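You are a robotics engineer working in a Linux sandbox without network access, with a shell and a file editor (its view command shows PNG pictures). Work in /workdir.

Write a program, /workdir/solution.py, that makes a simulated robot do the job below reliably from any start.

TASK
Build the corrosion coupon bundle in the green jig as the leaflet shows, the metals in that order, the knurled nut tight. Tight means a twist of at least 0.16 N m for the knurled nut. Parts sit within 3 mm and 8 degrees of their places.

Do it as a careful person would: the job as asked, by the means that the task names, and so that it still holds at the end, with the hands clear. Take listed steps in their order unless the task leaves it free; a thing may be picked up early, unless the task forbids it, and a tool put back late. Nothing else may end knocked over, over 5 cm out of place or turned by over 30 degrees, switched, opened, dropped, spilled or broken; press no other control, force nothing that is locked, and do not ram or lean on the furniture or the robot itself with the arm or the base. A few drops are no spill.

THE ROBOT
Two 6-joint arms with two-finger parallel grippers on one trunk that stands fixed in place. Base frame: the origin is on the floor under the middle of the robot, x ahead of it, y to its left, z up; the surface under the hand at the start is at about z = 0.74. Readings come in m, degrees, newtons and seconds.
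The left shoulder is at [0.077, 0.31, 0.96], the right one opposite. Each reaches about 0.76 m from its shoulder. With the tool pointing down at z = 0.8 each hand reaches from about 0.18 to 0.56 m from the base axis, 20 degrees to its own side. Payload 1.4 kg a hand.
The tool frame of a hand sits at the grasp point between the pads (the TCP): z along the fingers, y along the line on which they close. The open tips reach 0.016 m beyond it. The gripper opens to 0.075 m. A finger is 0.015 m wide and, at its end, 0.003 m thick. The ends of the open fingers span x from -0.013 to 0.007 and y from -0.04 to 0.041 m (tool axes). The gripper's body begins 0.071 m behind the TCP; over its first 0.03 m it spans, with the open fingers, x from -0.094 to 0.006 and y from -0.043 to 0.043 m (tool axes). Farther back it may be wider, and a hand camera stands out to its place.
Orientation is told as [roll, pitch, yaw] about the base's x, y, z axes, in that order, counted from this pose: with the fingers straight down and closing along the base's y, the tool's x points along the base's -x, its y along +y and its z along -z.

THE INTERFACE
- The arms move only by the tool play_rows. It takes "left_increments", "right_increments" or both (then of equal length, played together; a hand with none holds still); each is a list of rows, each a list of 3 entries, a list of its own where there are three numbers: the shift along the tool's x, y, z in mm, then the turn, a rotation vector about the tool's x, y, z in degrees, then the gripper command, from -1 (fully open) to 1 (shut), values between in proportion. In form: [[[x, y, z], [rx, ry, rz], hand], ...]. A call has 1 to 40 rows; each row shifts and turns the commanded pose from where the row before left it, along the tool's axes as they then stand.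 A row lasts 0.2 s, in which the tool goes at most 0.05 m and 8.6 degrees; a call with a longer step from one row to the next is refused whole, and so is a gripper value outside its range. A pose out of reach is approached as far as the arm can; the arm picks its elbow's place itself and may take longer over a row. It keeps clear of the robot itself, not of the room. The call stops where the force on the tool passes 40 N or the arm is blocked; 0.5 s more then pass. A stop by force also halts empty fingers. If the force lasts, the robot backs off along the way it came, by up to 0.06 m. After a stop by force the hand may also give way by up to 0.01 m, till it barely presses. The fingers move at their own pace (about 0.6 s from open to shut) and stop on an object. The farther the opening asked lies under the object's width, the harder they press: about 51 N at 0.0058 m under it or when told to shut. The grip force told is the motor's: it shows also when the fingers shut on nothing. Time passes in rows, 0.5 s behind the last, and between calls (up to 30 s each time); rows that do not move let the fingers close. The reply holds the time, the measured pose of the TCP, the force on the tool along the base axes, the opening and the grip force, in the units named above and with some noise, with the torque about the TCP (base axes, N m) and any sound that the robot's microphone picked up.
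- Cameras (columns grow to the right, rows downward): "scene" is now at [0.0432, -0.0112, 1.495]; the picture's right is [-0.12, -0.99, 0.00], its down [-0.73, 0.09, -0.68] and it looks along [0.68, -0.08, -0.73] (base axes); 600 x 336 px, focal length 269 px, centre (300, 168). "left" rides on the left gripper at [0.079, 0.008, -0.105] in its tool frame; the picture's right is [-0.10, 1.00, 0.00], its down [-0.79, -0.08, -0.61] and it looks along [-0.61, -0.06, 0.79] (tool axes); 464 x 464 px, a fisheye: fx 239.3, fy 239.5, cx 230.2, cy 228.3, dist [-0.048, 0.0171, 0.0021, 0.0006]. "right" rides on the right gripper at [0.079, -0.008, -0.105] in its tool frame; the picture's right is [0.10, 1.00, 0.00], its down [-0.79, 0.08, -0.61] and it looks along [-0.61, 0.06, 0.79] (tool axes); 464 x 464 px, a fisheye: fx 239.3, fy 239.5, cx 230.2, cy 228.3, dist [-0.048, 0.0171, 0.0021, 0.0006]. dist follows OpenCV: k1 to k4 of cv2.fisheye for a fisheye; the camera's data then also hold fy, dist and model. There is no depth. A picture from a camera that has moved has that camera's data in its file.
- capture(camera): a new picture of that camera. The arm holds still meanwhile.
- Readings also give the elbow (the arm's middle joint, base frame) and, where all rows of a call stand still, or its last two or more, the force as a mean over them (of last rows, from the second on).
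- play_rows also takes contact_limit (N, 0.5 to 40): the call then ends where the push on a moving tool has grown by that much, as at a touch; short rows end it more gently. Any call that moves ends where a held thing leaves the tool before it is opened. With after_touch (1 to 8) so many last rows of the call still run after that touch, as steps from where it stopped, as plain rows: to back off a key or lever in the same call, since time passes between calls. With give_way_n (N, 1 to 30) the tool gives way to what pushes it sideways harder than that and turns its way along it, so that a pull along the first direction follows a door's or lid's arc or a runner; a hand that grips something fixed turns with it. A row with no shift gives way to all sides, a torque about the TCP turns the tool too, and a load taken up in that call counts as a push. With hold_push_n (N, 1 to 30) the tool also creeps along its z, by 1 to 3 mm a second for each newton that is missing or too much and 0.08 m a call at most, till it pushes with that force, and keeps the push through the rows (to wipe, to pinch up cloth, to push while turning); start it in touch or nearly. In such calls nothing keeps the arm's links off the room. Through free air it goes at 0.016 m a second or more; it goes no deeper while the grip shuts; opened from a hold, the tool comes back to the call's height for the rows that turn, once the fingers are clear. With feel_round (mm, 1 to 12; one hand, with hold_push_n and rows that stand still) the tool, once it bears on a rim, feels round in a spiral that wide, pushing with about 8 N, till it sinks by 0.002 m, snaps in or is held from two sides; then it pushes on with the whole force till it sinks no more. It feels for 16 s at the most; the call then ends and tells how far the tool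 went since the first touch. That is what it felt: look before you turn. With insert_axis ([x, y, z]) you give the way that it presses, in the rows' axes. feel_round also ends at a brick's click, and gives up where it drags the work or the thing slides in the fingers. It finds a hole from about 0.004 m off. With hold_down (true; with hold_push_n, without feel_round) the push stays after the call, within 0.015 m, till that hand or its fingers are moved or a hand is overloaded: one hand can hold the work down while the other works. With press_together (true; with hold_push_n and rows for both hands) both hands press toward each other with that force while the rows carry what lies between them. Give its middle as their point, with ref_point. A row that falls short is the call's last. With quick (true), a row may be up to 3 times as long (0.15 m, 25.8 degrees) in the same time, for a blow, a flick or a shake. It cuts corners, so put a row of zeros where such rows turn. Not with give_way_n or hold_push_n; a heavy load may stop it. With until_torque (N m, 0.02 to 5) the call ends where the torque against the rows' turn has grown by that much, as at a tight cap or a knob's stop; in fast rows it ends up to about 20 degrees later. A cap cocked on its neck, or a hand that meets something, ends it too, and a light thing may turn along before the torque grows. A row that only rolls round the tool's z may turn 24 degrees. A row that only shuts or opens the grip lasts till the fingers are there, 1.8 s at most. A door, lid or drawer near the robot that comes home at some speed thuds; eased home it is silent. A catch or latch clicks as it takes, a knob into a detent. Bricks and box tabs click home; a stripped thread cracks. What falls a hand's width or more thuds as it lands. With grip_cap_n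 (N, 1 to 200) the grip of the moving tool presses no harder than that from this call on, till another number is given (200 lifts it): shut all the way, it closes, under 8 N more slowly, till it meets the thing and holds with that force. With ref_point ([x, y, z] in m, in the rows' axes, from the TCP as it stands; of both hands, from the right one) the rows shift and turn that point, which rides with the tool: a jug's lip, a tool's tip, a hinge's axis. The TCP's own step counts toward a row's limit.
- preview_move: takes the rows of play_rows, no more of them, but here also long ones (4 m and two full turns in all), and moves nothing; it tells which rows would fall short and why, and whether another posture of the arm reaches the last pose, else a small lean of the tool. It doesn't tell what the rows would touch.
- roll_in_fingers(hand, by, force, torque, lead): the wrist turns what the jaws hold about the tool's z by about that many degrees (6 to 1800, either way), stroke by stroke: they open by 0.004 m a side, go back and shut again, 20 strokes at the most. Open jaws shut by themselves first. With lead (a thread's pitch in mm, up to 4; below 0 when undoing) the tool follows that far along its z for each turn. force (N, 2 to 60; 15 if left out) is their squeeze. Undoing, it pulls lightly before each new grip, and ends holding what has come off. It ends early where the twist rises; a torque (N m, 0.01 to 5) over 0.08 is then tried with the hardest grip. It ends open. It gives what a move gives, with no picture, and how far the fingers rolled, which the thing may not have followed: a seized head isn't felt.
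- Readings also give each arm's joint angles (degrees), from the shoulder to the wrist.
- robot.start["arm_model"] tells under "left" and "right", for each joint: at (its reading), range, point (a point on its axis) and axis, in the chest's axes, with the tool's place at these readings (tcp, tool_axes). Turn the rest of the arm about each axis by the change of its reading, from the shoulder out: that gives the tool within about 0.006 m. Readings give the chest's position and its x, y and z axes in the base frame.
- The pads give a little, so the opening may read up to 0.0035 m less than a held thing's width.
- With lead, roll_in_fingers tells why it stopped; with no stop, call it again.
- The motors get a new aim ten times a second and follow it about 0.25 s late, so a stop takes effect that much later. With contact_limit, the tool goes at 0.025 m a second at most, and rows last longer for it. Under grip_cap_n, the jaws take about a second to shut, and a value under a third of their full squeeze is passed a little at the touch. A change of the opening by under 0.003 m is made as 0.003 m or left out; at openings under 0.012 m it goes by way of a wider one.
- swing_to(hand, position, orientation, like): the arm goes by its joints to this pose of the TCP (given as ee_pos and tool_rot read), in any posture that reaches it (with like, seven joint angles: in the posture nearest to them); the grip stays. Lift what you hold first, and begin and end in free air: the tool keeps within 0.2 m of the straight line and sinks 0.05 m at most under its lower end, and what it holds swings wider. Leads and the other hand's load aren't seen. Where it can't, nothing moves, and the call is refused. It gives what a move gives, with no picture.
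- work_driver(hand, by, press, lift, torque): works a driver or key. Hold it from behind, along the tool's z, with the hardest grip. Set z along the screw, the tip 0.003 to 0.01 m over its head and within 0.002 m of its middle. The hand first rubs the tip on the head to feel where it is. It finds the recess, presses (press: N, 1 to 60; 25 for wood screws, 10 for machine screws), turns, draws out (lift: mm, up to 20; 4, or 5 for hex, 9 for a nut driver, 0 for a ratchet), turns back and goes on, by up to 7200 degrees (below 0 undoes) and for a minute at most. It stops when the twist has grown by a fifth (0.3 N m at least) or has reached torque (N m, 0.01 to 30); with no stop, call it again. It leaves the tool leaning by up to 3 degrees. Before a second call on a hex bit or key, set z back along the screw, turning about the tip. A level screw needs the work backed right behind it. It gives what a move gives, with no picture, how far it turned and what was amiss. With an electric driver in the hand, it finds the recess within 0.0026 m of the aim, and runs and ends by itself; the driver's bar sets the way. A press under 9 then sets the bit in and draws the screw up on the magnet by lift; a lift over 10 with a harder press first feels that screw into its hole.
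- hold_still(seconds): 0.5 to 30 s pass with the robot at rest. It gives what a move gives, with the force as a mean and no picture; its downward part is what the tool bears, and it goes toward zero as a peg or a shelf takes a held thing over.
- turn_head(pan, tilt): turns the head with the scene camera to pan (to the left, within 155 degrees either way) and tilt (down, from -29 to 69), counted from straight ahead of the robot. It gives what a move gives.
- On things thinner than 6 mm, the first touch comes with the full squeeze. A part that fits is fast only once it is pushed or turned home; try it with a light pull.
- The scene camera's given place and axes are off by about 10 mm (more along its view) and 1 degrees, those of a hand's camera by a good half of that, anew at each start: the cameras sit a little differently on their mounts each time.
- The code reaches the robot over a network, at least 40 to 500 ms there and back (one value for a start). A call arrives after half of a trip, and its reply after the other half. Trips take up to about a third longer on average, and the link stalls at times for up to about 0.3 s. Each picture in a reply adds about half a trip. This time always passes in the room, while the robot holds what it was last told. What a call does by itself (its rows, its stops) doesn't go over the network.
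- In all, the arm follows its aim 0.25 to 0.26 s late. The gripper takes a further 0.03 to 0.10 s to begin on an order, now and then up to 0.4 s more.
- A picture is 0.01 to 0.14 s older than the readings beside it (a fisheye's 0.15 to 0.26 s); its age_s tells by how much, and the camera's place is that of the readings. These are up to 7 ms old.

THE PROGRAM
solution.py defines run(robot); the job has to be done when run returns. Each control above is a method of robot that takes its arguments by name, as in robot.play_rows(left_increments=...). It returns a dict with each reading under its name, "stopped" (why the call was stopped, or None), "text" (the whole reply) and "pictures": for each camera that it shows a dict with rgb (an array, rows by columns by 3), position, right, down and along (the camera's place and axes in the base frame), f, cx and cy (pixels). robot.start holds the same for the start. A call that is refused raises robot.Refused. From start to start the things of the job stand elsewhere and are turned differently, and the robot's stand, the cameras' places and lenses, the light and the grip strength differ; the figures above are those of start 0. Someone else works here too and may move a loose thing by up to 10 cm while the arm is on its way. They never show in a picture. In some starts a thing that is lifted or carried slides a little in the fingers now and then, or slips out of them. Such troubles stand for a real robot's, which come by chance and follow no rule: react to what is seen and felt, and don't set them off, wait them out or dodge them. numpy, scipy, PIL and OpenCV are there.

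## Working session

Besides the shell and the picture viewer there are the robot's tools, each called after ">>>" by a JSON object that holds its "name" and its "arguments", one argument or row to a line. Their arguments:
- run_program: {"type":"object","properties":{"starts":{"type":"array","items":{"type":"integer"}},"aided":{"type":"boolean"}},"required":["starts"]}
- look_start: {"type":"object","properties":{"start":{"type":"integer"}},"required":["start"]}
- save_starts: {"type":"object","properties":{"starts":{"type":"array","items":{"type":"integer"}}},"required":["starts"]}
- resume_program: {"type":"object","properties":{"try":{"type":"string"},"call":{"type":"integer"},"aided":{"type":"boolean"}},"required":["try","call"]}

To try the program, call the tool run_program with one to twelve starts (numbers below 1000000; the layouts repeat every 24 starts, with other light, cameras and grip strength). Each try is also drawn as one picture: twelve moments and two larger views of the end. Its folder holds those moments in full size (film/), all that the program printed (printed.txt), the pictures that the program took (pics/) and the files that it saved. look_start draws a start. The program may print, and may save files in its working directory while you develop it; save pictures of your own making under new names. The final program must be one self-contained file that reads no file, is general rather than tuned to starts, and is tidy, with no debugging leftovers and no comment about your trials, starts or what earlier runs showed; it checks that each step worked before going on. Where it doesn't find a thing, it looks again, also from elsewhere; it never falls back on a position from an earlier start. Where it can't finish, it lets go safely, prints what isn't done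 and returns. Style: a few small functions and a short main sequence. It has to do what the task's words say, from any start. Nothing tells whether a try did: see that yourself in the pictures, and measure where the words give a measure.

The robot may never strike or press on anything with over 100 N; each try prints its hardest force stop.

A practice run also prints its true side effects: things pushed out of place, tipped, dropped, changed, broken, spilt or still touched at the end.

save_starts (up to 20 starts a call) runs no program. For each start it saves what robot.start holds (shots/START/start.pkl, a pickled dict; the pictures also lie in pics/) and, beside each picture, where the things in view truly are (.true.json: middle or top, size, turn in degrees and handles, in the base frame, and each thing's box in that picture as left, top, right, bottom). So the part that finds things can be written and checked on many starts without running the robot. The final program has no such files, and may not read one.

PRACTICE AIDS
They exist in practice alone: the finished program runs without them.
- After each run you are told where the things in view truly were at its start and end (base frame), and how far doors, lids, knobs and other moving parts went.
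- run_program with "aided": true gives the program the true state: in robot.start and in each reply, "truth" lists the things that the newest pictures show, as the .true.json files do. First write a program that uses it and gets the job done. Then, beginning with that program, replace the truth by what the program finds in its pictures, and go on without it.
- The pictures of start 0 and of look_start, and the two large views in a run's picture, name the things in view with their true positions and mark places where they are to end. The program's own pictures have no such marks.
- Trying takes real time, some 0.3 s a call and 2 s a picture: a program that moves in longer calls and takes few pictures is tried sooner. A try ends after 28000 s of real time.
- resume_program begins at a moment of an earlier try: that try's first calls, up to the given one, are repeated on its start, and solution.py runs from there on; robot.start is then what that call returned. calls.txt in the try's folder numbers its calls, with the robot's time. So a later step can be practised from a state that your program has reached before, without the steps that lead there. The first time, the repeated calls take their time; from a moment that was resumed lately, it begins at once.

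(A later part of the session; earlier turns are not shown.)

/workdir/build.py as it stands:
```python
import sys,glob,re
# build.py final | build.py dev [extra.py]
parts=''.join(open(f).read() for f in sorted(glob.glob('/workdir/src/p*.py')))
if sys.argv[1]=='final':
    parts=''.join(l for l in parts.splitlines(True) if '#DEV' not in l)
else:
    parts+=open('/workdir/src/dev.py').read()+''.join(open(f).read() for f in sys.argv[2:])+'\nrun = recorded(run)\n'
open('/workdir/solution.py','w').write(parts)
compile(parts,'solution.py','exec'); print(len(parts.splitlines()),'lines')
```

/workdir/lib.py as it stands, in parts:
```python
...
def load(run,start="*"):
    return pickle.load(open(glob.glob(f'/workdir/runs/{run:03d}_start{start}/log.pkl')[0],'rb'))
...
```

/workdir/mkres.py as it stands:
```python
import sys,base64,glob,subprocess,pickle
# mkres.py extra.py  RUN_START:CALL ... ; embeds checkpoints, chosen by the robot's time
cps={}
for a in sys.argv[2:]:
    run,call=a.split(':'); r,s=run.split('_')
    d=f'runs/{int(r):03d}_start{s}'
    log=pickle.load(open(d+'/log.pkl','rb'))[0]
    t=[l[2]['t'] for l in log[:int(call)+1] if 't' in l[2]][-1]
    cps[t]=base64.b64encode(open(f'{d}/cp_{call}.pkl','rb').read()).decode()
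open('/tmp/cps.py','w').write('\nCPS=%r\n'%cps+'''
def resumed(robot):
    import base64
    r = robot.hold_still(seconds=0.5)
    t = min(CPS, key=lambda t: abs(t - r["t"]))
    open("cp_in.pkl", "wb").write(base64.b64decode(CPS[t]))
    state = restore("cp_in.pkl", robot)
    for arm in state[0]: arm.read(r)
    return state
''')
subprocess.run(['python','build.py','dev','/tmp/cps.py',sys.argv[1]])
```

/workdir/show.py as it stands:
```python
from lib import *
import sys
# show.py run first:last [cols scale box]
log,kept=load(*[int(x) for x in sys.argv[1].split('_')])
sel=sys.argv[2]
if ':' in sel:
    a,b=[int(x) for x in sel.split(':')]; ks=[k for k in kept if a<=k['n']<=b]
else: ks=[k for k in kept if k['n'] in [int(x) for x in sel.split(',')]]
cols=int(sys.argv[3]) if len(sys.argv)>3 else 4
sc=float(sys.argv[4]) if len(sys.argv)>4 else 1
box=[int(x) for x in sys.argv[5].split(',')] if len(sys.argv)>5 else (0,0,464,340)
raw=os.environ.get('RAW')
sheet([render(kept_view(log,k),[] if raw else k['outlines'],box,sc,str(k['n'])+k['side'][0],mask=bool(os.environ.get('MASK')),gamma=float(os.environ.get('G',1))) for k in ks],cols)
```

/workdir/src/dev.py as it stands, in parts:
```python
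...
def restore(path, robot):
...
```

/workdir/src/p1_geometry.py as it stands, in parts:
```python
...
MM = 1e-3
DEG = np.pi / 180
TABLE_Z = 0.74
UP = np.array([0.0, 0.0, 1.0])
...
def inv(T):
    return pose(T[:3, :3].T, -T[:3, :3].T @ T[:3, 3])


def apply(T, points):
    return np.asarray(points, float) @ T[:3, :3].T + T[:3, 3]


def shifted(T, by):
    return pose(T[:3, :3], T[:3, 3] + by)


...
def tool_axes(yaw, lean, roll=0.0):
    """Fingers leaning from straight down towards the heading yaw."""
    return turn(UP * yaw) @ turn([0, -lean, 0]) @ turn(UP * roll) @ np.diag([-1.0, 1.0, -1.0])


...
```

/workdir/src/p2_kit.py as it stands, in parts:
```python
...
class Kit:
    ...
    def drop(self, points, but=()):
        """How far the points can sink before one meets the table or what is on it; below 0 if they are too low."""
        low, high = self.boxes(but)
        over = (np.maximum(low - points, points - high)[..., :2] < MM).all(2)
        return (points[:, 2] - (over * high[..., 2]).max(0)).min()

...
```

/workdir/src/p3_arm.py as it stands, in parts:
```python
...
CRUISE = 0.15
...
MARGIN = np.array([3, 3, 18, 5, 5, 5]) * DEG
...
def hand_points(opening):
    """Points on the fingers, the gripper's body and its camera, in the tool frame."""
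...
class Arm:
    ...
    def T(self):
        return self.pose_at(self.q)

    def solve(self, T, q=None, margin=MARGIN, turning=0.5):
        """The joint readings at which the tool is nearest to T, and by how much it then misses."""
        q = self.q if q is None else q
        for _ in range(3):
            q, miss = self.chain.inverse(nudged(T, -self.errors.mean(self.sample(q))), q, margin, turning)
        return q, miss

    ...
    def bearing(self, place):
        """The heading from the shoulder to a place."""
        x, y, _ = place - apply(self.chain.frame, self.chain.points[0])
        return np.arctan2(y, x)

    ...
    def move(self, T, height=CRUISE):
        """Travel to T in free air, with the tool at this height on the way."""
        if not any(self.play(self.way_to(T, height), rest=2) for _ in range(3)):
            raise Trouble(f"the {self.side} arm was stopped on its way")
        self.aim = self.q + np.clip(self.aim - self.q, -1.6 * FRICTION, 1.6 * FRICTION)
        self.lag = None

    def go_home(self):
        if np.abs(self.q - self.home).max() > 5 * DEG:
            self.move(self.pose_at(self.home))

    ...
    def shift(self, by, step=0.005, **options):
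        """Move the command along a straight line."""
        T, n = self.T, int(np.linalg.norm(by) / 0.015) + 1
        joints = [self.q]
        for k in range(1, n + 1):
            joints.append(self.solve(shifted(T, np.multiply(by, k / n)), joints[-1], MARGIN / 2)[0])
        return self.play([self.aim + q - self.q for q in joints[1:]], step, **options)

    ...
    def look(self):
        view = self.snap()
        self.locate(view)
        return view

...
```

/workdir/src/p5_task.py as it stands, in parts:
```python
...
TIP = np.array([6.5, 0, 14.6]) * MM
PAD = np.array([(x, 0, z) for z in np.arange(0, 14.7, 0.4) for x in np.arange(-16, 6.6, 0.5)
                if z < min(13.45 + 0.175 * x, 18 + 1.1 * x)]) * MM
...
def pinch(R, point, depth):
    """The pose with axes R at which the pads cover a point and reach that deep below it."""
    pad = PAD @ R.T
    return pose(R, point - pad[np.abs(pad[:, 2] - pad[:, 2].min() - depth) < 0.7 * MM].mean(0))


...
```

View /workdir/runs/022_start61/film.png

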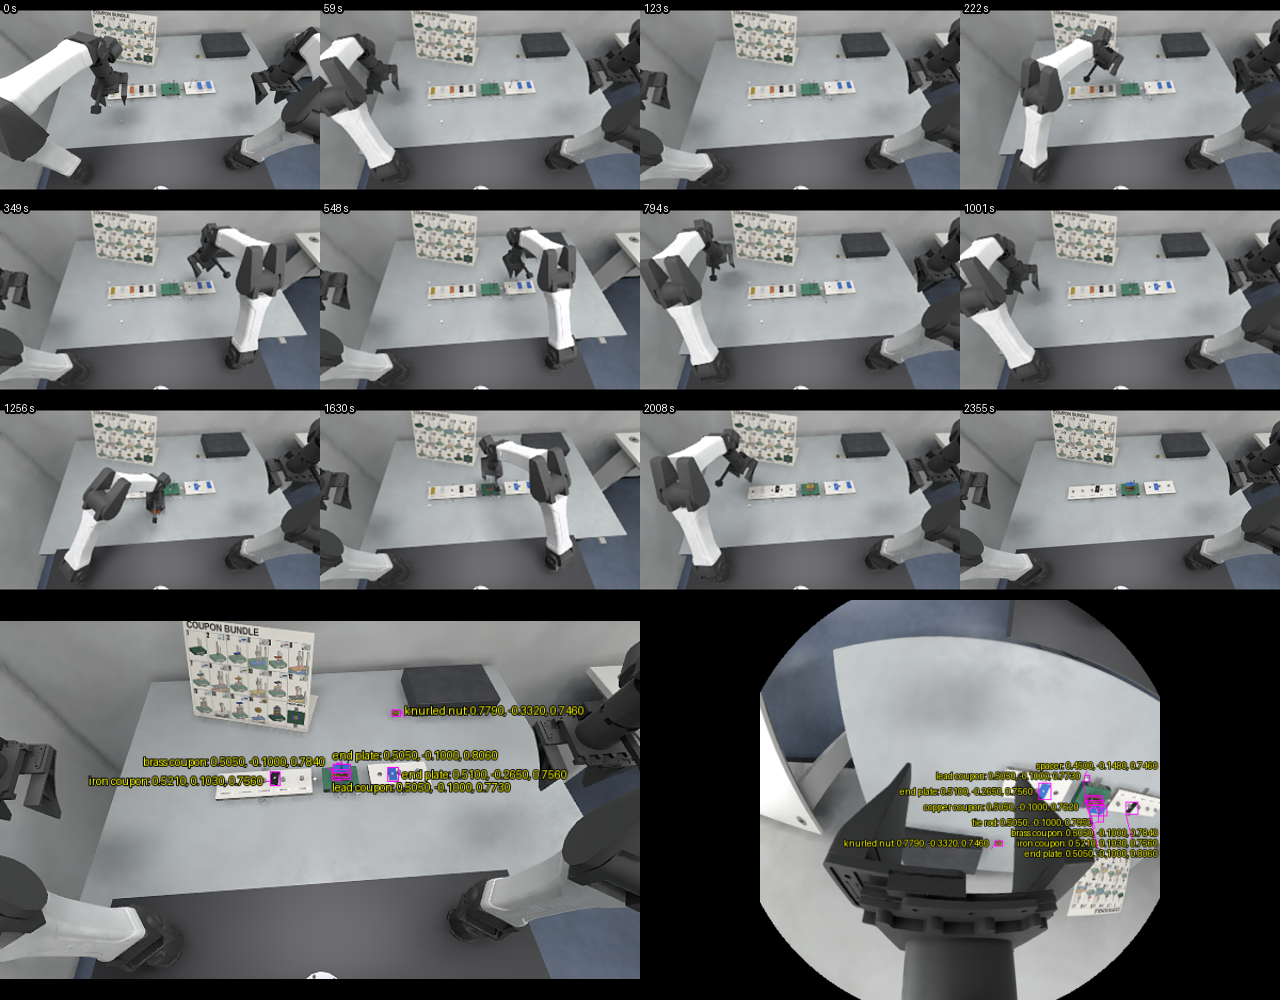

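```bash
cd /workdir && export OMP_NUM_THREADS=1 && cat > far.py <<'E'
from lib import *
arms,kit,steps,w=restore('runs/022_start61/cp_939.pkl',None)
nut=[p for p in kit.loose if isinstance(p,Nut)][0]; arm=arms[1]
print(nut.P[:3,3]/MM, apply(inv(arm.chain.frame),nut.P[:3,3]))
b=arm.bearing(nut.P[:3,3]); print('bearing',b/DEG)
for lean in range(42,75,3):
    R=tool_axes(b,lean*DEG); T=pinch(R,nut.P[:3,3]+UP*8.5*MM,4*MM)
    q,miss=arm.solve(T,arm.home)
    pts=apply(T,hand_points(0.036))
    print(lean,'miss',round(miss/MM,1),q/DEG,'low',round(pts[:,2].min()/MM,1),'cam z',round((T@arm.mount)[2,3]/MM,1),'drop',round(kit.drop(pts,[nut])/MM,1))
E
python far.py; python show.py 22_51 1:42 5 0.6 0,0,464,464; grep -n "lean\|53\|52" src_v3/p5_task.py | head -30
```

```text
[ 271.5 -231.3   -0.1] [ 0.8 -0.3  0.7]
bearing -2.4271185531146022
42 miss 46.0 [-2.8 76.4 40.  16.  88.6 -0.4] low 3.9 cam z 49.2 drop 3.9
45 miss 46.4 [-2.8 87.5 40.  26.3 88.6  0.2] low 3.9 cam z 42.2 drop 3.9
48 miss 37.3 [-2.8 88.8 40.  22.3 88.6  0.2] low 3.9 cam z 35.1 drop 3.9
51 miss 16.7 [-2.8 78.7 40.   6.1 88.5 -0.4] low 2.1 cam z 28.0 drop 2.1
54 miss 7.8 [-2.8 79.6 40.   2.5 88.5 -0.5] low -5.3 cam z 20.7 drop -5.3
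57 miss 0.0 [-2.8 80.4 40.6 -1.6 88.4 -0.5] low -12.8 cam z 13.5 drop -12.8
60 miss 0.0 [-2.8 78.4 47.3 -9.2 88.4 -0.5] low -20.2 cam z 6.2 drop -20.2
63 miss 0.0 [ -2.8  77.2  52.4 -16.2  88.3  -0.5] low -27.5 cam z -1.1 drop -27.5
66 miss 0.0 [ -2.8  76.7  56.3 -22.5  88.3  -0.5] low -34.7 cam z -8.4 drop -34.7
69 miss 0.0 [ -2.8  76.7  59.3 -28.5  88.2  -0.5] low -41.8 cam z -15.7 drop -41.8
72 miss 0.0 [ -2.8  77.2  61.4 -34.1  88.2  -0.5] low -48.8 cam z -22.9 drop -48.8
7:MORE_LOOKOUTS = [(0.33, 0.22, 0.16, -10, 0), (0.53, 0.02, 0.17, -45, 33), (0.63, 0.22, 0.16, 0, 42), (0.50, 0.26, 0.16, -30, 15),
94:def grasp(part, place, yaw, lean):
96:    R = tool_axes(yaw, lean)
98:    behind = part.behind - (0 if tips else lean / (10 * DEG) * MM)
114:def best_grasp(arm, kit, part, place, yaws, lean, over=0.0):
120:        T = grasp(part, place, yaw, lean)
133:    """The best way for one arm to take a part and hold it over the jig: cost, arm, lean and the two headings."""
135:    for lean in np.arange(6 * DEG, STEEPEST + 0.01, 3 * DEG):
137:            if lean / DEG > best[0]:
139:            cost, yaw = best_grasp(arm, kit, part, part.P[:3, 3], headings(part), lean)
142:                more, end_yaw = best_grasp(arm, kit, part, mouth(part) + UP * 0.003, yaws, lean, 0.015)
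143:                best = min(best, (lean / DEG + cost + more, arm, lean, yaw, end_yaw), key=lambda b: b[0])
148:    """The best way to take up a part that cannot go straight to the jig: cost, arm, lean and heading."""
150:    for lean in np.arange(6 * DEG, 53 * DEG, 3 * DEG):
152:            if lean / DEG < best[0]:
153:                cost, yaw = best_grasp(arm, kit, part, part.P[:3, 3], headings(part), lean)
154:                best = min(best, (lean / DEG + cost, arm, lean, yaw), key=lambda b: b[0])
166:def pick_up(arm, kit, part, yaw, lean):
169:        return grasp(part, part.P[:3, 3], along, lean)
186:    note("gripped", round(arm.width / MM, 1), arm.push, apply(arm.T, TIP) / MM, part.P[:3, 3] / MM, round(lean / DEG))  #DEV
315:        cost, arm, lean, yaw, *end_yaw = plan
316:        note("PLAN" if end_yaw else "FERRY", part.name, part.P[:3, 3] / MM, arm.side, round(cost), np.degrees([lean, yaw, *end_yaw]))  #DEV
318:            pick_up(use(arm, arms), kit, part, yaw, lean)
```

View /workdir/v/a.png

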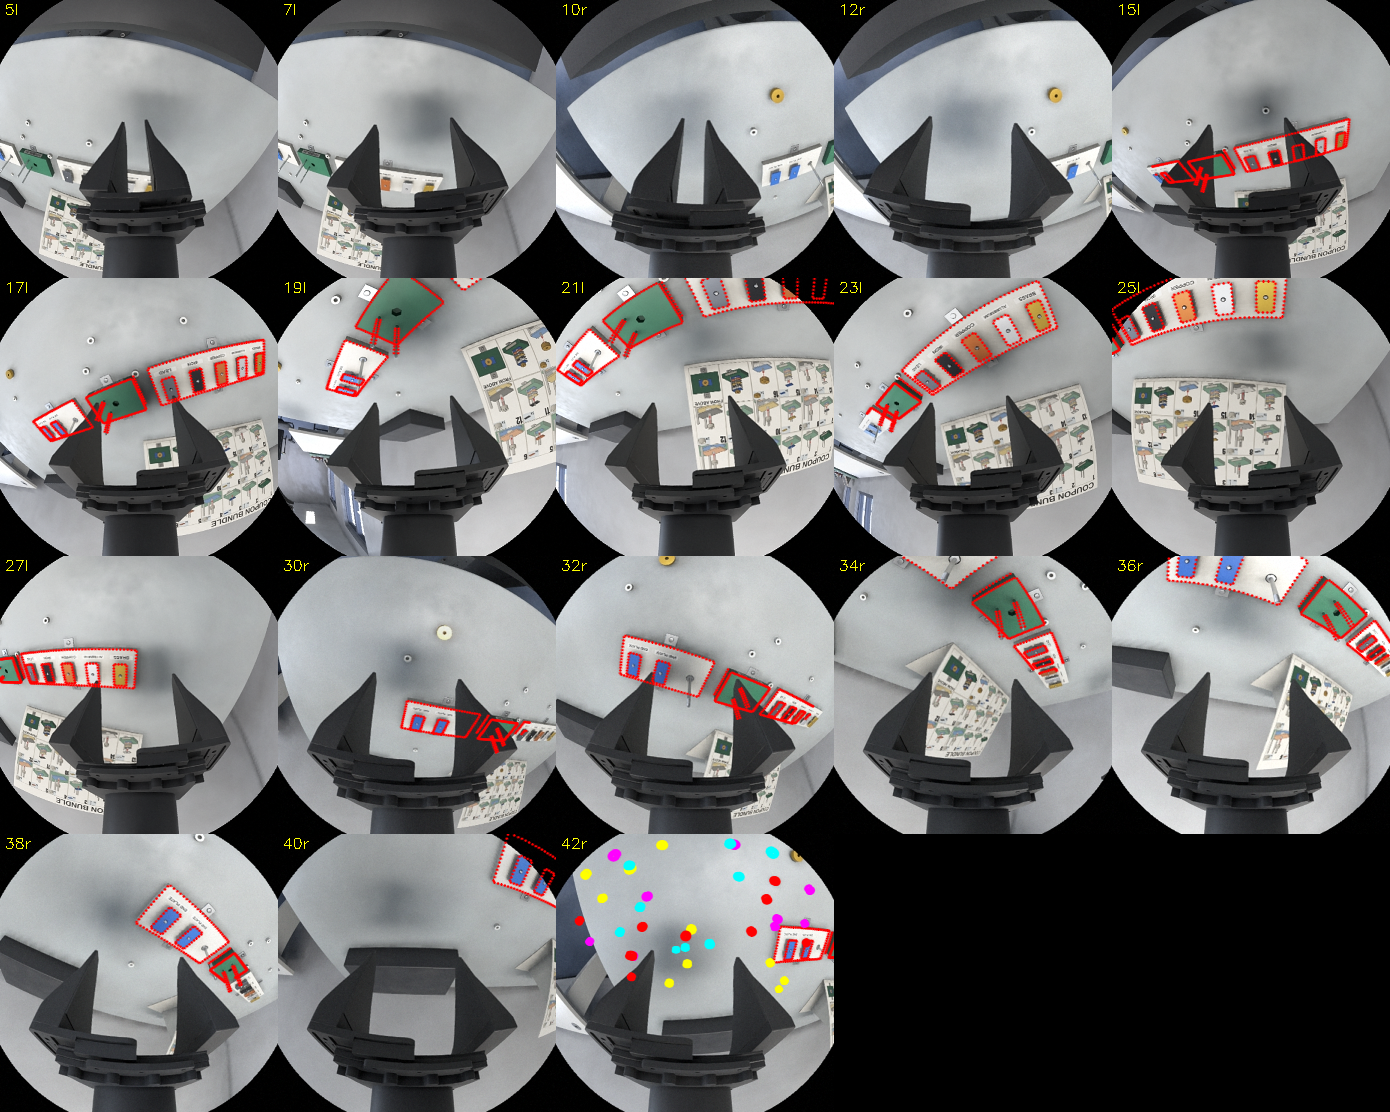

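```bash
cd /workdir && export OMP_NUM_THREADS=1 && cat > far.py <<'E'
from lib import *
arms,kit,steps,w=restore('runs/022_start61/cp_939.pkl',None)
nut=[p for p in kit.loose if isinstance(p,Nut)][0]; arm=arms[1]
print(nut.P[:3,3]/MM, apply(inv(arm.chain.frame),nut.P[:3,3])/MM)
b=arm.bearing(nut.P[:3,3]); print('bearing',b/DEG)
arm.chain.low[2]=0
for lean in range(42,60,2):
    R=tool_axes(b,lean*DEG); T=pinch(R,nut.P[:3,3]+UP*8.5*MM,4*MM)
    out=[]
    for up in (0,0.015,0.05):
        q,miss=arm.solve(shifted(T,UP*up),arm.home,MARGIN/9); out.append((round(miss/MM,1),round(q[2]/DEG)))
    print(lean,out,q/DEG,'cam z',round((T@arm.mount)[2,3]/MM,1), apply(T,TIP)/MM)
log=load(22,61)[0]
print(log[0][2]['arm_model']['right']['range'])
E
python far.py; cat leaf.py | head -40; cat reach.py | head -30; grep -rn "as far as the arm can" runs/*/notes.txt | head -5 | cut -c1-700
```

```text
[ 271.5 -231.3   -0.1] [ 778.9 -326.3  739.9]
bearing -2.4271185531146022
42 [(np.float64(39.0), 25), (np.float64(44.5), 11), (np.float64(42.5), 3)] [-2.9 89.1  2.7 42.5 88.4 -0.5] cam z 49.2 [ 271.9 -231.3    4.3]
44 [(np.float64(31.2), 2), (np.float64(31.4), 2), (np.float64(36.3), 6)] [-2.9 87.7  6.3 38.3 88.5 -0.5] cam z 44.5 [ 272.1 -231.3    4.2]
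46 [(np.float64(24.3), 25), (np.float64(24.5), 25), (np.float64(30.7), 10)] [-3.  86.5  9.6 34.2 88.5 -0.5] cam z 39.9 [ 272.4 -231.3    4.3]
48 [(np.float64(16.9), 26), (np.float64(17.3), 25), (np.float64(25.1), 13)] [-3.  85.5 12.7 30.1 88.5 -0.5] cam z 35.1 [ 272.6 -231.3    4.3]
50 [(np.float64(11.1), 2), (np.float64(10.2), 24), (np.float64(11.4), 25)] [-2.9 80.1 24.9 21.3 88.4 -0.5] cam z 30.4 [ 273.  -231.3    4.3]
52 [(np.float64(2.2), 16), (np.float64(1.6), 10), (np.float64(3.6), 15)] [-3.  85.5 15.1 23.8 88.5 -0.5] cam z 25.5 [ 273.2 -231.3    4.3]
54 [(np.float64(0.0), 30), (np.float64(0.0), 31), (np.float64(0.0), 30)] [-2.9 79.  29.6 13.8 88.5 -0.5] cam z 20.7 [ 273.4 -231.3    4.3]
56 [(np.float64(0.0), 37), (np.float64(0.0), 38), (np.float64(0.0), 38)] [-2.9 75.6 38.   6.8 88.5 -0.5] cam z 15.9 [ 273.9 -231.4    4.3]
58 [(np.float64(0.0), 43), (np.float64(0.0), 44), (np.float64(0.0), 44)] [-2.8 73.4 44.   1.  88.4 -0.5] cam z 11.0 [ 274.2 -231.4    4.3]
[[-148.0, 173.0], [-88.0, 118.0], [0.0, 0.0], [2.0, 175.0], [-88.0, 88.0], [2.0, 178.0], [-118.0, 118.0]]
import pickle, numpy as np, cv2
# rough corners by hand-free: SIFT match from start 9
def load(i): return pickle.load(open(f'shots/{i}/start.pkl','rb'))['pictures']['scene']['rgb']
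ref=load(0)
c=np.float32([[153.5,100],[284,91],[291,176],[172.5,187]])
W,H=600,420
dst=np.float32([[0,0],[W,0],[W,H],[0,H]])
R=cv2.warpPerspective(ref,cv2.getPerspectiveTransform(c,dst),(W,H),flags=cv2.INTER_CUBIC)
sift=cv2.SIFT_create()
up=lambda a:cv2.resize(cv2.cvtColor(a,cv2.COLOR_RGB2GRAY),None,fx=3,fy=3,interpolation=cv2.INTER_CUBIC)
m=np.zeros((336*3,1800),np.uint8); cv2.fillConvexPoly(m,(c*3).astype(np.int32),255)
k0,d0=sift.detectAndCompute(up(ref),m)
out=[]
for i in range(24):
    im=load(i)
    k,d=sift.detectAndCompute(up(im),None)
    ms=[a for a,b in cv2.BFMatcher().knnMatch(d0,d,2) if a.distance<0.8*b.distance]
    Hm,inl=cv2.findHomography(np.float32([k0[a.queryIdx].pt for a in ms])/3,np.float32([k[a.trainIdx].pt for a in ms])/3,cv2.RANSAC,1.0)
    cc=cv2.perspectiveTransform(c[None],Hm)[0]
    o=cv2.warpPerspective(im,cv2.getPerspectiveTransform(cc,dst),(W,H),flags=cv2.INTER_CUBIC)
    o=np.clip(o*(230/np.percentile(o.reshape(-1,3),80,axis=0)),0,255).astype(np.uint8)
    cv2.putText(o,str(i),(500,30),0,1,(255,0,0),2)
    out.append(o)
for k in range(2):
    cv2.imwrite(f'v/leaf{k}.png',np.vstack([np.hstack(out[k*12+r*3:k*12+r*3+3]) for r in range(4)])[...,::-1])
from kin import *
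st=pickle.load(open('shots/0/start.pkl','rb'))
K={s:Kin(st,s) for s in['left','right']}
def need(side,tip,yaw):
    for lean in range(0,80,2):
        R=rpy(0,-lean,yaw); p=np.array(tip)-R[:,2]*0.012
        q,e=K[side].ik(p,R)
        if e<1e-4 and q[2]>np.radians(32) and q[3]<np.radians(84) and abs(q[5])<np.radians(112): return lean
    return -1
for side,yaws in [('left',[0,-30,-45,-60,-90,-120]),('right',[0,30,60,90,120])]:
    for y in [-0.15,-0.1,-0.05,0,0.05]:
        print(side,y,{yaw:(need(side,[.505,y,.835],yaw),need(side,[.505,y,.865],yaw)) for yaw in yaws})
for y in [-0.031,0.069,0.169,0.3,0.4]: print('left rack',y,{yaw:need('left',[.511,y,.79],yaw) for yaw in[0,-90,90]})
for y in [-0.135,-0.235,-0.343]: print('right rack',y,{yaw:need('right',[.511,y,.79],yaw) for yaw in[0,-90,90]})
for p in [(.779,-.332),(.72,-.224),(.665,-.093),(.47,-.595),(.3,-.19),(.66,-.43),(.68,0.0)]:
    az=np.degrees(np.arctan2(p[1]+.3,p[0]-.06)); print(p,need('right',[*p,.744],az),need('right',[*p,.79],az))
runs/022_start61/notes.txt:541:right hand out of reach, approached as far as the arm can: row 18 (row 18: the arm would meet the robot's body; short by 0.008 m and 0.0 degrees)
runs/022_start61/notes.txt:548:right hand out of reach, approached as far as the arm can: row 7 (row 7: the arm would meet the robot's body; short by 0.008 m and 0.0 degrees)
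runs/022_start61/notes.txt:555:right hand out of reach, approached as far as the arm can: row 7 (row 7: the arm would meet the robot's body; short by 0.01 m and 0.0 degrees)
runs/022_start61/notes.txt:989:right hand out of reach, approached as far as the arm can: row 15 (row 15: the arm would meet the robot's body; short by 0.007 m and 0.0 degrees)
runs/022_start61/notes.txt:996:right hand out of reach, approached as far as the arm can: row 7 (row 7: the arm would meet the robot's body; short by 0.01 m and 0.0 degrees)
```

```bash
cd /workdir && cat > c1.py <<'E'
def run(robot):
    arms, kit, steps, _ = resumed(robot)
    arm = arms[1]
    arm.opening = 0.036
    place = apply(arm.chain.frame, [0.70, -0.36, TABLE_Z])
    for lean in (54, 58, 62, 66, 72):
        T = pinch(tool_axes(arm.bearing(place), lean * DEG), place + UP * 0.004, 4 * MM)
        rise = max(0, 0.045 - (T @ arm.mount)[2, 3])
        arm.move(shifted(T, UP * (rise + 0.01)), 0.05 if lean > 54 else CRUISE)
        arm.look()
        free = arm.push
        for k in range(40):
            arm.shift(-UP * 0.002, 0.002)
            if arm.push > max(free, 1) + 5: break
        v = arm.look()
        print(lean, k, "push", free, arm.push, "tip", apply(arm.T, PAD)[:, 2].min() / MM, "cam", (arm.T @ arm.mount)[2, 3] / MM, "lean", np.arctan2(-arm.T[2, 0], -arm.T[2, 2]) / DEG, arm.reply["right_moment"])
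        arm.shift(UP * 0.03)
    arm.go_home()
E
python mkres.py c1.py 22_61:42
```

```text
1737 lines
```

>>> {"name": "resume_program", "arguments": {
  "try": "022_start61",
  "call": 42,
  "aided": true
}}

```text
start 61: the program ran to its end; ended at 225 s after 96 calls; force stops 0; side effects: none; picture: runs/023_start61/film.png
truly, at the start (base frame, m): tie rod middle [0.511, -0.225, 0.79], turned -90.0 degrees; end plate middle [0.511, -0.285, 0.766], turned 0.0 degrees; copper coupon middle [0.511, 0.135, 0.766], turned 0.0 degrees; lead coupon middle [0.511, 0.019, 0.766], turned 0.0 degrees; spacer middle [0.444, -0.156, 0.744], turned 104.0 degrees; brass coupon middle [0.511, 0.251, 0.766], turned 0.0 degrees; spacer middle [0.316, 0.19, 0.744], turned -173.0 degrees; iron coupon middle [0.511, 0.077, 0.766], turned 0.0 degrees; spacer middle [0.421, 0.267, 0.744], turned 157.0 degrees; aluminium coupon middle [0.511, 0.193, 0.766], turned 0.0 degrees; end plate middle [0.511, -0.343, 0.766], turned 0.0 degrees; knurled nut middle [0.779, -0.332, 0.746], turned -2.0 degrees
truly, at the end (base frame, m): tie rod middle [0.511, -0.225, 0.79], turned -90.0 degrees; end plate middle [0.511, -0.285, 0.766], turned 0.0 degrees; copper coupon middle [0.511, 0.135, 0.766], turned 0.0 degrees; lead coupon middle [0.511, 0.019, 0.766], turned 0.0 degrees; spacer middle [0.444, -0.156, 0.744], turned 104.0 degrees; brass coupon middle [0.511, 0.251, 0.766], turned 0.0 degrees; spacer middle [0.316, 0.19, 0.744], turned -173.0 degrees; iron coupon middle [0.511, 0.077, 0.766], turned 0.0 degrees; spacer middle [0.421, 0.267, 0.744], turned 157.0 degrees; aluminium coupon middle [0.511, 0.193, 0.766], turned 0.0 degrees; end plate middle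 [0.51, -0.343, 0.766], turned -6.0 degrees; knurled nut middle [0.779, -0.332, 0.746], turned -2.0 degrees
54 16 push 2.4 8.7 tip 10.189480765176254 cam 25.452864628070248 lean 54.45568133324367 [0.07, 1.06, 0.04]
58 15 push -2.7 10.6 tip 21.38698518838482 cam 27.112148722136553 lean 58.387733374858136 [0.11, 1.39, 0.08]
62 14 push -3.3 7.7 tip 31.695202470939584 cam 29.31888012915769 lean 61.71283120619835 [0.05, 1.03, 0.1]
66 13 push -2.6 9.3 tip 43.42891679824517 cam 31.271597705955557 lean 65.74086609500874 [0.11, 1.24, 0.03]
72 11 push -1.5 8.6 tip 61.1348551441937 cam 33.956826368324606 lean 71.97841552046394 [0.11, 1.18, 0.02]
calls 97 real s 70 cpu 1
```

```bash
cd /workdir && sed -i 's/\[0.70, -0.36, TABLE_Z\]/[0.755, -0.25, TABLE_Z]/' c1.py && python mkres.py c1.py 22_61:42
```

```text
1737 lines
```

>>> {"name": "resume_program", "arguments": {
  "try": "022_start61",
  "call": 42,
  "aided": true
}}

```text
start 61: the program ran to its end; ended at 280 s after 135 calls; force stops 0; side effects: none; picture: runs/024_start61/film.png
truly, at the start (base frame, m): tie rod middle [0.511, -0.225, 0.79], turned -90.0 degrees; end plate middle [0.511, -0.285, 0.766], turned 0.0 degrees; copper coupon middle [0.511, 0.135, 0.766], turned 0.0 degrees; lead coupon middle [0.511, 0.019, 0.766], turned 0.0 degrees; spacer middle [0.444, -0.156, 0.744], turned 104.0 degrees; brass coupon middle [0.511, 0.251, 0.766], turned 0.0 degrees; spacer middle [0.316, 0.19, 0.744], turned -173.0 degrees; iron coupon middle [0.511, 0.077, 0.766], turned 0.0 degrees; spacer middle [0.421, 0.267, 0.744], turned 157.0 degrees; aluminium coupon middle [0.511, 0.193, 0.766], turned 0.0 degrees; end plate middle [0.511, -0.343, 0.766], turned 0.0 degrees; knurled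 nut middle [0.779, -0.332, 0.746], turned -2.0 degrees
truly, at the end (base frame, m): tie rod middle [0.511, -0.225, 0.79], turned -90.0 degrees; end plate middle [0.511, -0.285, 0.766], turned 0.0 degrees; copper coupon middle [0.511, 0.135, 0.766], turned 0.0 degrees; lead coupon middle [0.511, 0.019, 0.766], turned 0.0 degrees; spacer middle [0.444, -0.156, 0.744], turned 104.0 degrees; brass coupon middle [0.511, 0.251, 0.766], turned 0.0 degrees; spacer middle [0.316, 0.19, 0.744], turned -173.0 degrees; iron coupon middle [0.511, 0.077, 0.766], turned 0.0 degrees; spacer middle [0.421, 0.267, 0.744], turned 157.0 degrees; aluminium coupon middle [0.511, 0.193, 0.766], turned 0.0 degrees; spacer middle [0.59, 0.286, 0.744], turned 84.0 degrees; end plate middle [0.511, -0.343, 0.766], turned 0.0 degrees; knurled nut middle [0.779, -0.332, 0.746], turned -2.0 degrees
54 23 push 2.4 9.2 tip -2.368574361252823 cam 12.069369964857525 lean 54.79823129292566 [0.12, 0.15, 0.16]
58 21 push -2.0 8.3 tip 5.323902342143468 cam 12.698800951349103 lean 57.70826900291934 [-0.08, 0.9, 0.04]
62 22 push -2.6 6.8 tip 17.622017417879444 cam 14.963327954592874 lean 61.83545757866758 [-0.05, 0.75, 0.05]
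66 22 push -3.1 8.1 tip 29.18053139264715 cam 16.730881960287107 lean 65.86741995519893 [-0.1, 1.01, 0.08]
72 20 push -2.8 8.5 tip 46.642487595496306 cam 19.387994427062424 lean 72.01771135348774 [-0.07, 1.13, 0.04]
calls 136 real s 82 cpu 2
```

```bash
cd /workdir && export OMP_NUM_THREADS=1 && awk -F'[][]' '$2>=103 && $2<=117 || $2>=148 && $2<=153' runs/022_start50/notes.txt | cut -c1-170; python show.py 22_50 104:116 3 1.6 90,60,380,300; cp v/a.png v/b.png; RAW=1 python show.py 22_50 104:116 3 1.6 90,60,380,300; python -c "
import cv2,numpy as np
cv2.imwrite('v/a.png',np.vstack([cv2.imread('v/a.png'),cv2.imread('v/b.png')]))"
```

```text
[103] locate 0 0.95 [ 0.2  1.  -0.5  0.2 -0.8  0.8] [2.2 2.2 2.6] [0.6 0.3 1.2]
[103] STILL 0.22
[103] fit end plate 0.69 [-0.1 -0.  -0.6  9.4 42.2  1.1]
[103] fit end plate 0.66 [-0.1  0.  -0.4 15.8 -6.1  0.4]
[103] fit end plate 0.89 [ -0.1  -0.   -0.4  -0.7 -34.6   2.1]
[103] fit end plate 0.72 [  0.   -0.   -0.8 -16.  -88.4  -0.3]
[103] fit end plate 0.61 [-0.   0.  -0.5 -0.6 76.2  0.2]
[103] fit end plate 0.5 [ -1.4   0.   -0.2   9.3 -86.7  34.7]
[103] fit end plate 0.87 [-0.1  0.   0.1 -7.3  5.  -1.1]
[103] fit end plate 0.53 [  1.6  -0.   -1.7 -10.3 -28.7  -8.3]
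[103] fit end plate 0.49 [ -0.    0.1  -0.4 120.   42.   -0.2]
[103] SEARCH [(np.float64(0.49), np.float64(0.78), array([ -3., -78.,   3.])), (np.float64(0.49), np.float64(0.72), array([ -3., -79.,   3.])), (np.float64(0.49), np.floa
[103] FOUND end plate [ -2.6 -78.4   2.7] axis [  1.  -9. 100.] true-est end p [ 0.6  0.4 -0.7] tilt 180
[103] FERRY end plate [ -2.7 -78.3   1.2] right 13 lean/yaw/end [12.  87.6  0. ] 51 True
[105] locate 0 0.82 [-0.2  2.3  0.1  1.3  0.3  6.4] [4.  4.5 4.7] [0.1 0.1 0.1]
[105] fit end plate 0.51 [  1.3  -0.6  -2.5 -22.   43.2  -6.1]
[105] fit end plate 0.63 [  1.    0.   -1.6 -36.3 -48.  -19.4]
[105] fit end plate 0.48 [  0.4  -1.2  -1.4   3.9   8.3 -24.1]
[105] fit end plate 0.61 [  0.2   0.1  -1.9 -29.  -47.3 -14.1]
[107] locate 0 0.85 [ 1.3 -2.1  0.   1.3  1.8 -3.7] [2.4 2.5 2.6] [0.1 0.1 0.1]
[107] fit end plate 0.61 [  1.6  -0.1  -1.3 -11.9 139.7 -16.7]
[107] hover [  0.5  -5.2   0.4 136.6   4.2  19.5]
[109] locate 0 0.8 [ 1.2 -0.6  1.2  3.5 -1.6 -2.9] [2.1 2.3 2.4] [0.1 0.1 0.1]
[109] fit end plate 0.63 [  -1.8   -0.2    1.1   -7.1 -108.6   -0.8]
[109] hover [  2.8   4.1   6.  -99.1   7.5  -6.3]
[111] locate 0 0.81 [-0.5 -0.1  0.1 -0.8  0.6  1.3] [1.9 2.  2. ] [0.1 0.1 0.1]
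[111] fit end plate 0.63 [  1.6   0.3  -1.7 -11.9  72.8 -13.2]
[111] hover [ 0.2 -3.9 -0.4 65.1  5.6 16. ]
[113] locate 0 0.82 [ 0.2  0.2  0.9  2.1 -3.3  0.3] [1.6 1.7 1.7] [0.1 0.1 0.1]
[113] fit end plate 0.66 [ -0.9  -0.3   0.7   3.8 -20.2   6.5]
[113] hover [ -0.6   0.4   4.9 -24.6  -2.   -6.4]
[115] gripped 31.5 26.8 [ -0.1 -72.6   8.1] [ -1.7 -70.1  -0.2]
[148] locate 0 0.92 [-0.1  0.9 -0.5  0.9 -0.6  2. ] [2.1 2.1 2.4] [0.6 0.3 1.2]
[148] STILL 0.5
[148] fit end plate 0.88 [  0.1  -0.   -0.6  -6.4 -37.    0.7]
[148] fit end plate 0.86 [ -0.1   0.   -0.6   9.9 -15.5  -2.2]
[148] fit end plate 0.88 [ 0.2 -0.  -0.5 16.1 33.9 -2.1]
[148] fit end plate 0.87 [  0.1   0.   -1.7  18.5 -34.5   3.1]
[148] fit end plate 0.49 [  1.6  -0.4  -1.3 -63.7 -35.  -99. ]
[148] fit end plate 0.43 [-0.   0.   0.2 19.5 -9.3  0. ]
[148] fit end plate 0.57 [  5.5  -1.2  -0.3  -2.4  78.8 -49.6]
[148] fit end plate 0.54 [   1.3   -0.1   -1.3  -33.1 -173.8  -70.9]
[148] fit end plate 0.45 [ -0.3  -0.1  -1.3 -22.8 -17.7  38.6]
[148] fit end plate 0.89 [ -0.1  -0.   -1.  -12.8  28.8   2.5]
[148] fit end plate 0.61 [ -0.   -0.   -0.3 -46.9  69.6   0.2]
[148] fit end plate 0.91 [-0.2  0.  -0.7 -5.4 24.5  5.6]
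[148] SEARCH [(np.float64(0.5), np.float64(0.77), array([ -3., -78.,   3.])), (np.float64(0.49), np.float64(0.75), array([ -3., -79.,   5.])), (np.float64(0.48), np.float
[148] FOUND end plate [ -2.8 -78.4   1.5] axis [  0.   0. 100.] true-est end p [0.8 0.4 0.5] tilt 180
[148] PLAN end plate [ -2.8 -78.4   0. ] right 144 lean/yaw/end [24.  87.3  0. ] 51 True
[150] locate 0 0.88 [-0.1  1.5  1.  -0.6 -2.5  0.9] [2.7 2.8 3. ] [0.1 0.1 0.1]
[150] fit end plate 0.48 [ 1.1 -0.6 -0.  -0.7 -0.1 -3.9]
[150] fit end plate 0.62 [-0.5 -0.4 -0.2 -0.3  1.9 -4.8]
[150] fit end plate 0.62 [-0.4  0.2 -0.2 -0.4  1.9 15.9]
[150] fit end plate 0.62 [-1.3  0.6 -0.2 -0.3  1.9 -4. ]
[152] locate 0 0.74 [ 1.  -1.8  0.1  1.2 -1.4 -3.6] [1.7 1.8 1.8] [0.1 0.2 0.1]
[152] fit end plate 0.37 [-1.6 -0.1 -0.1 -0.3 -0.1 -9.5]
[152] GONE end plate [ -1.7 -69.9  -0.2] 0.3684210526315789
```

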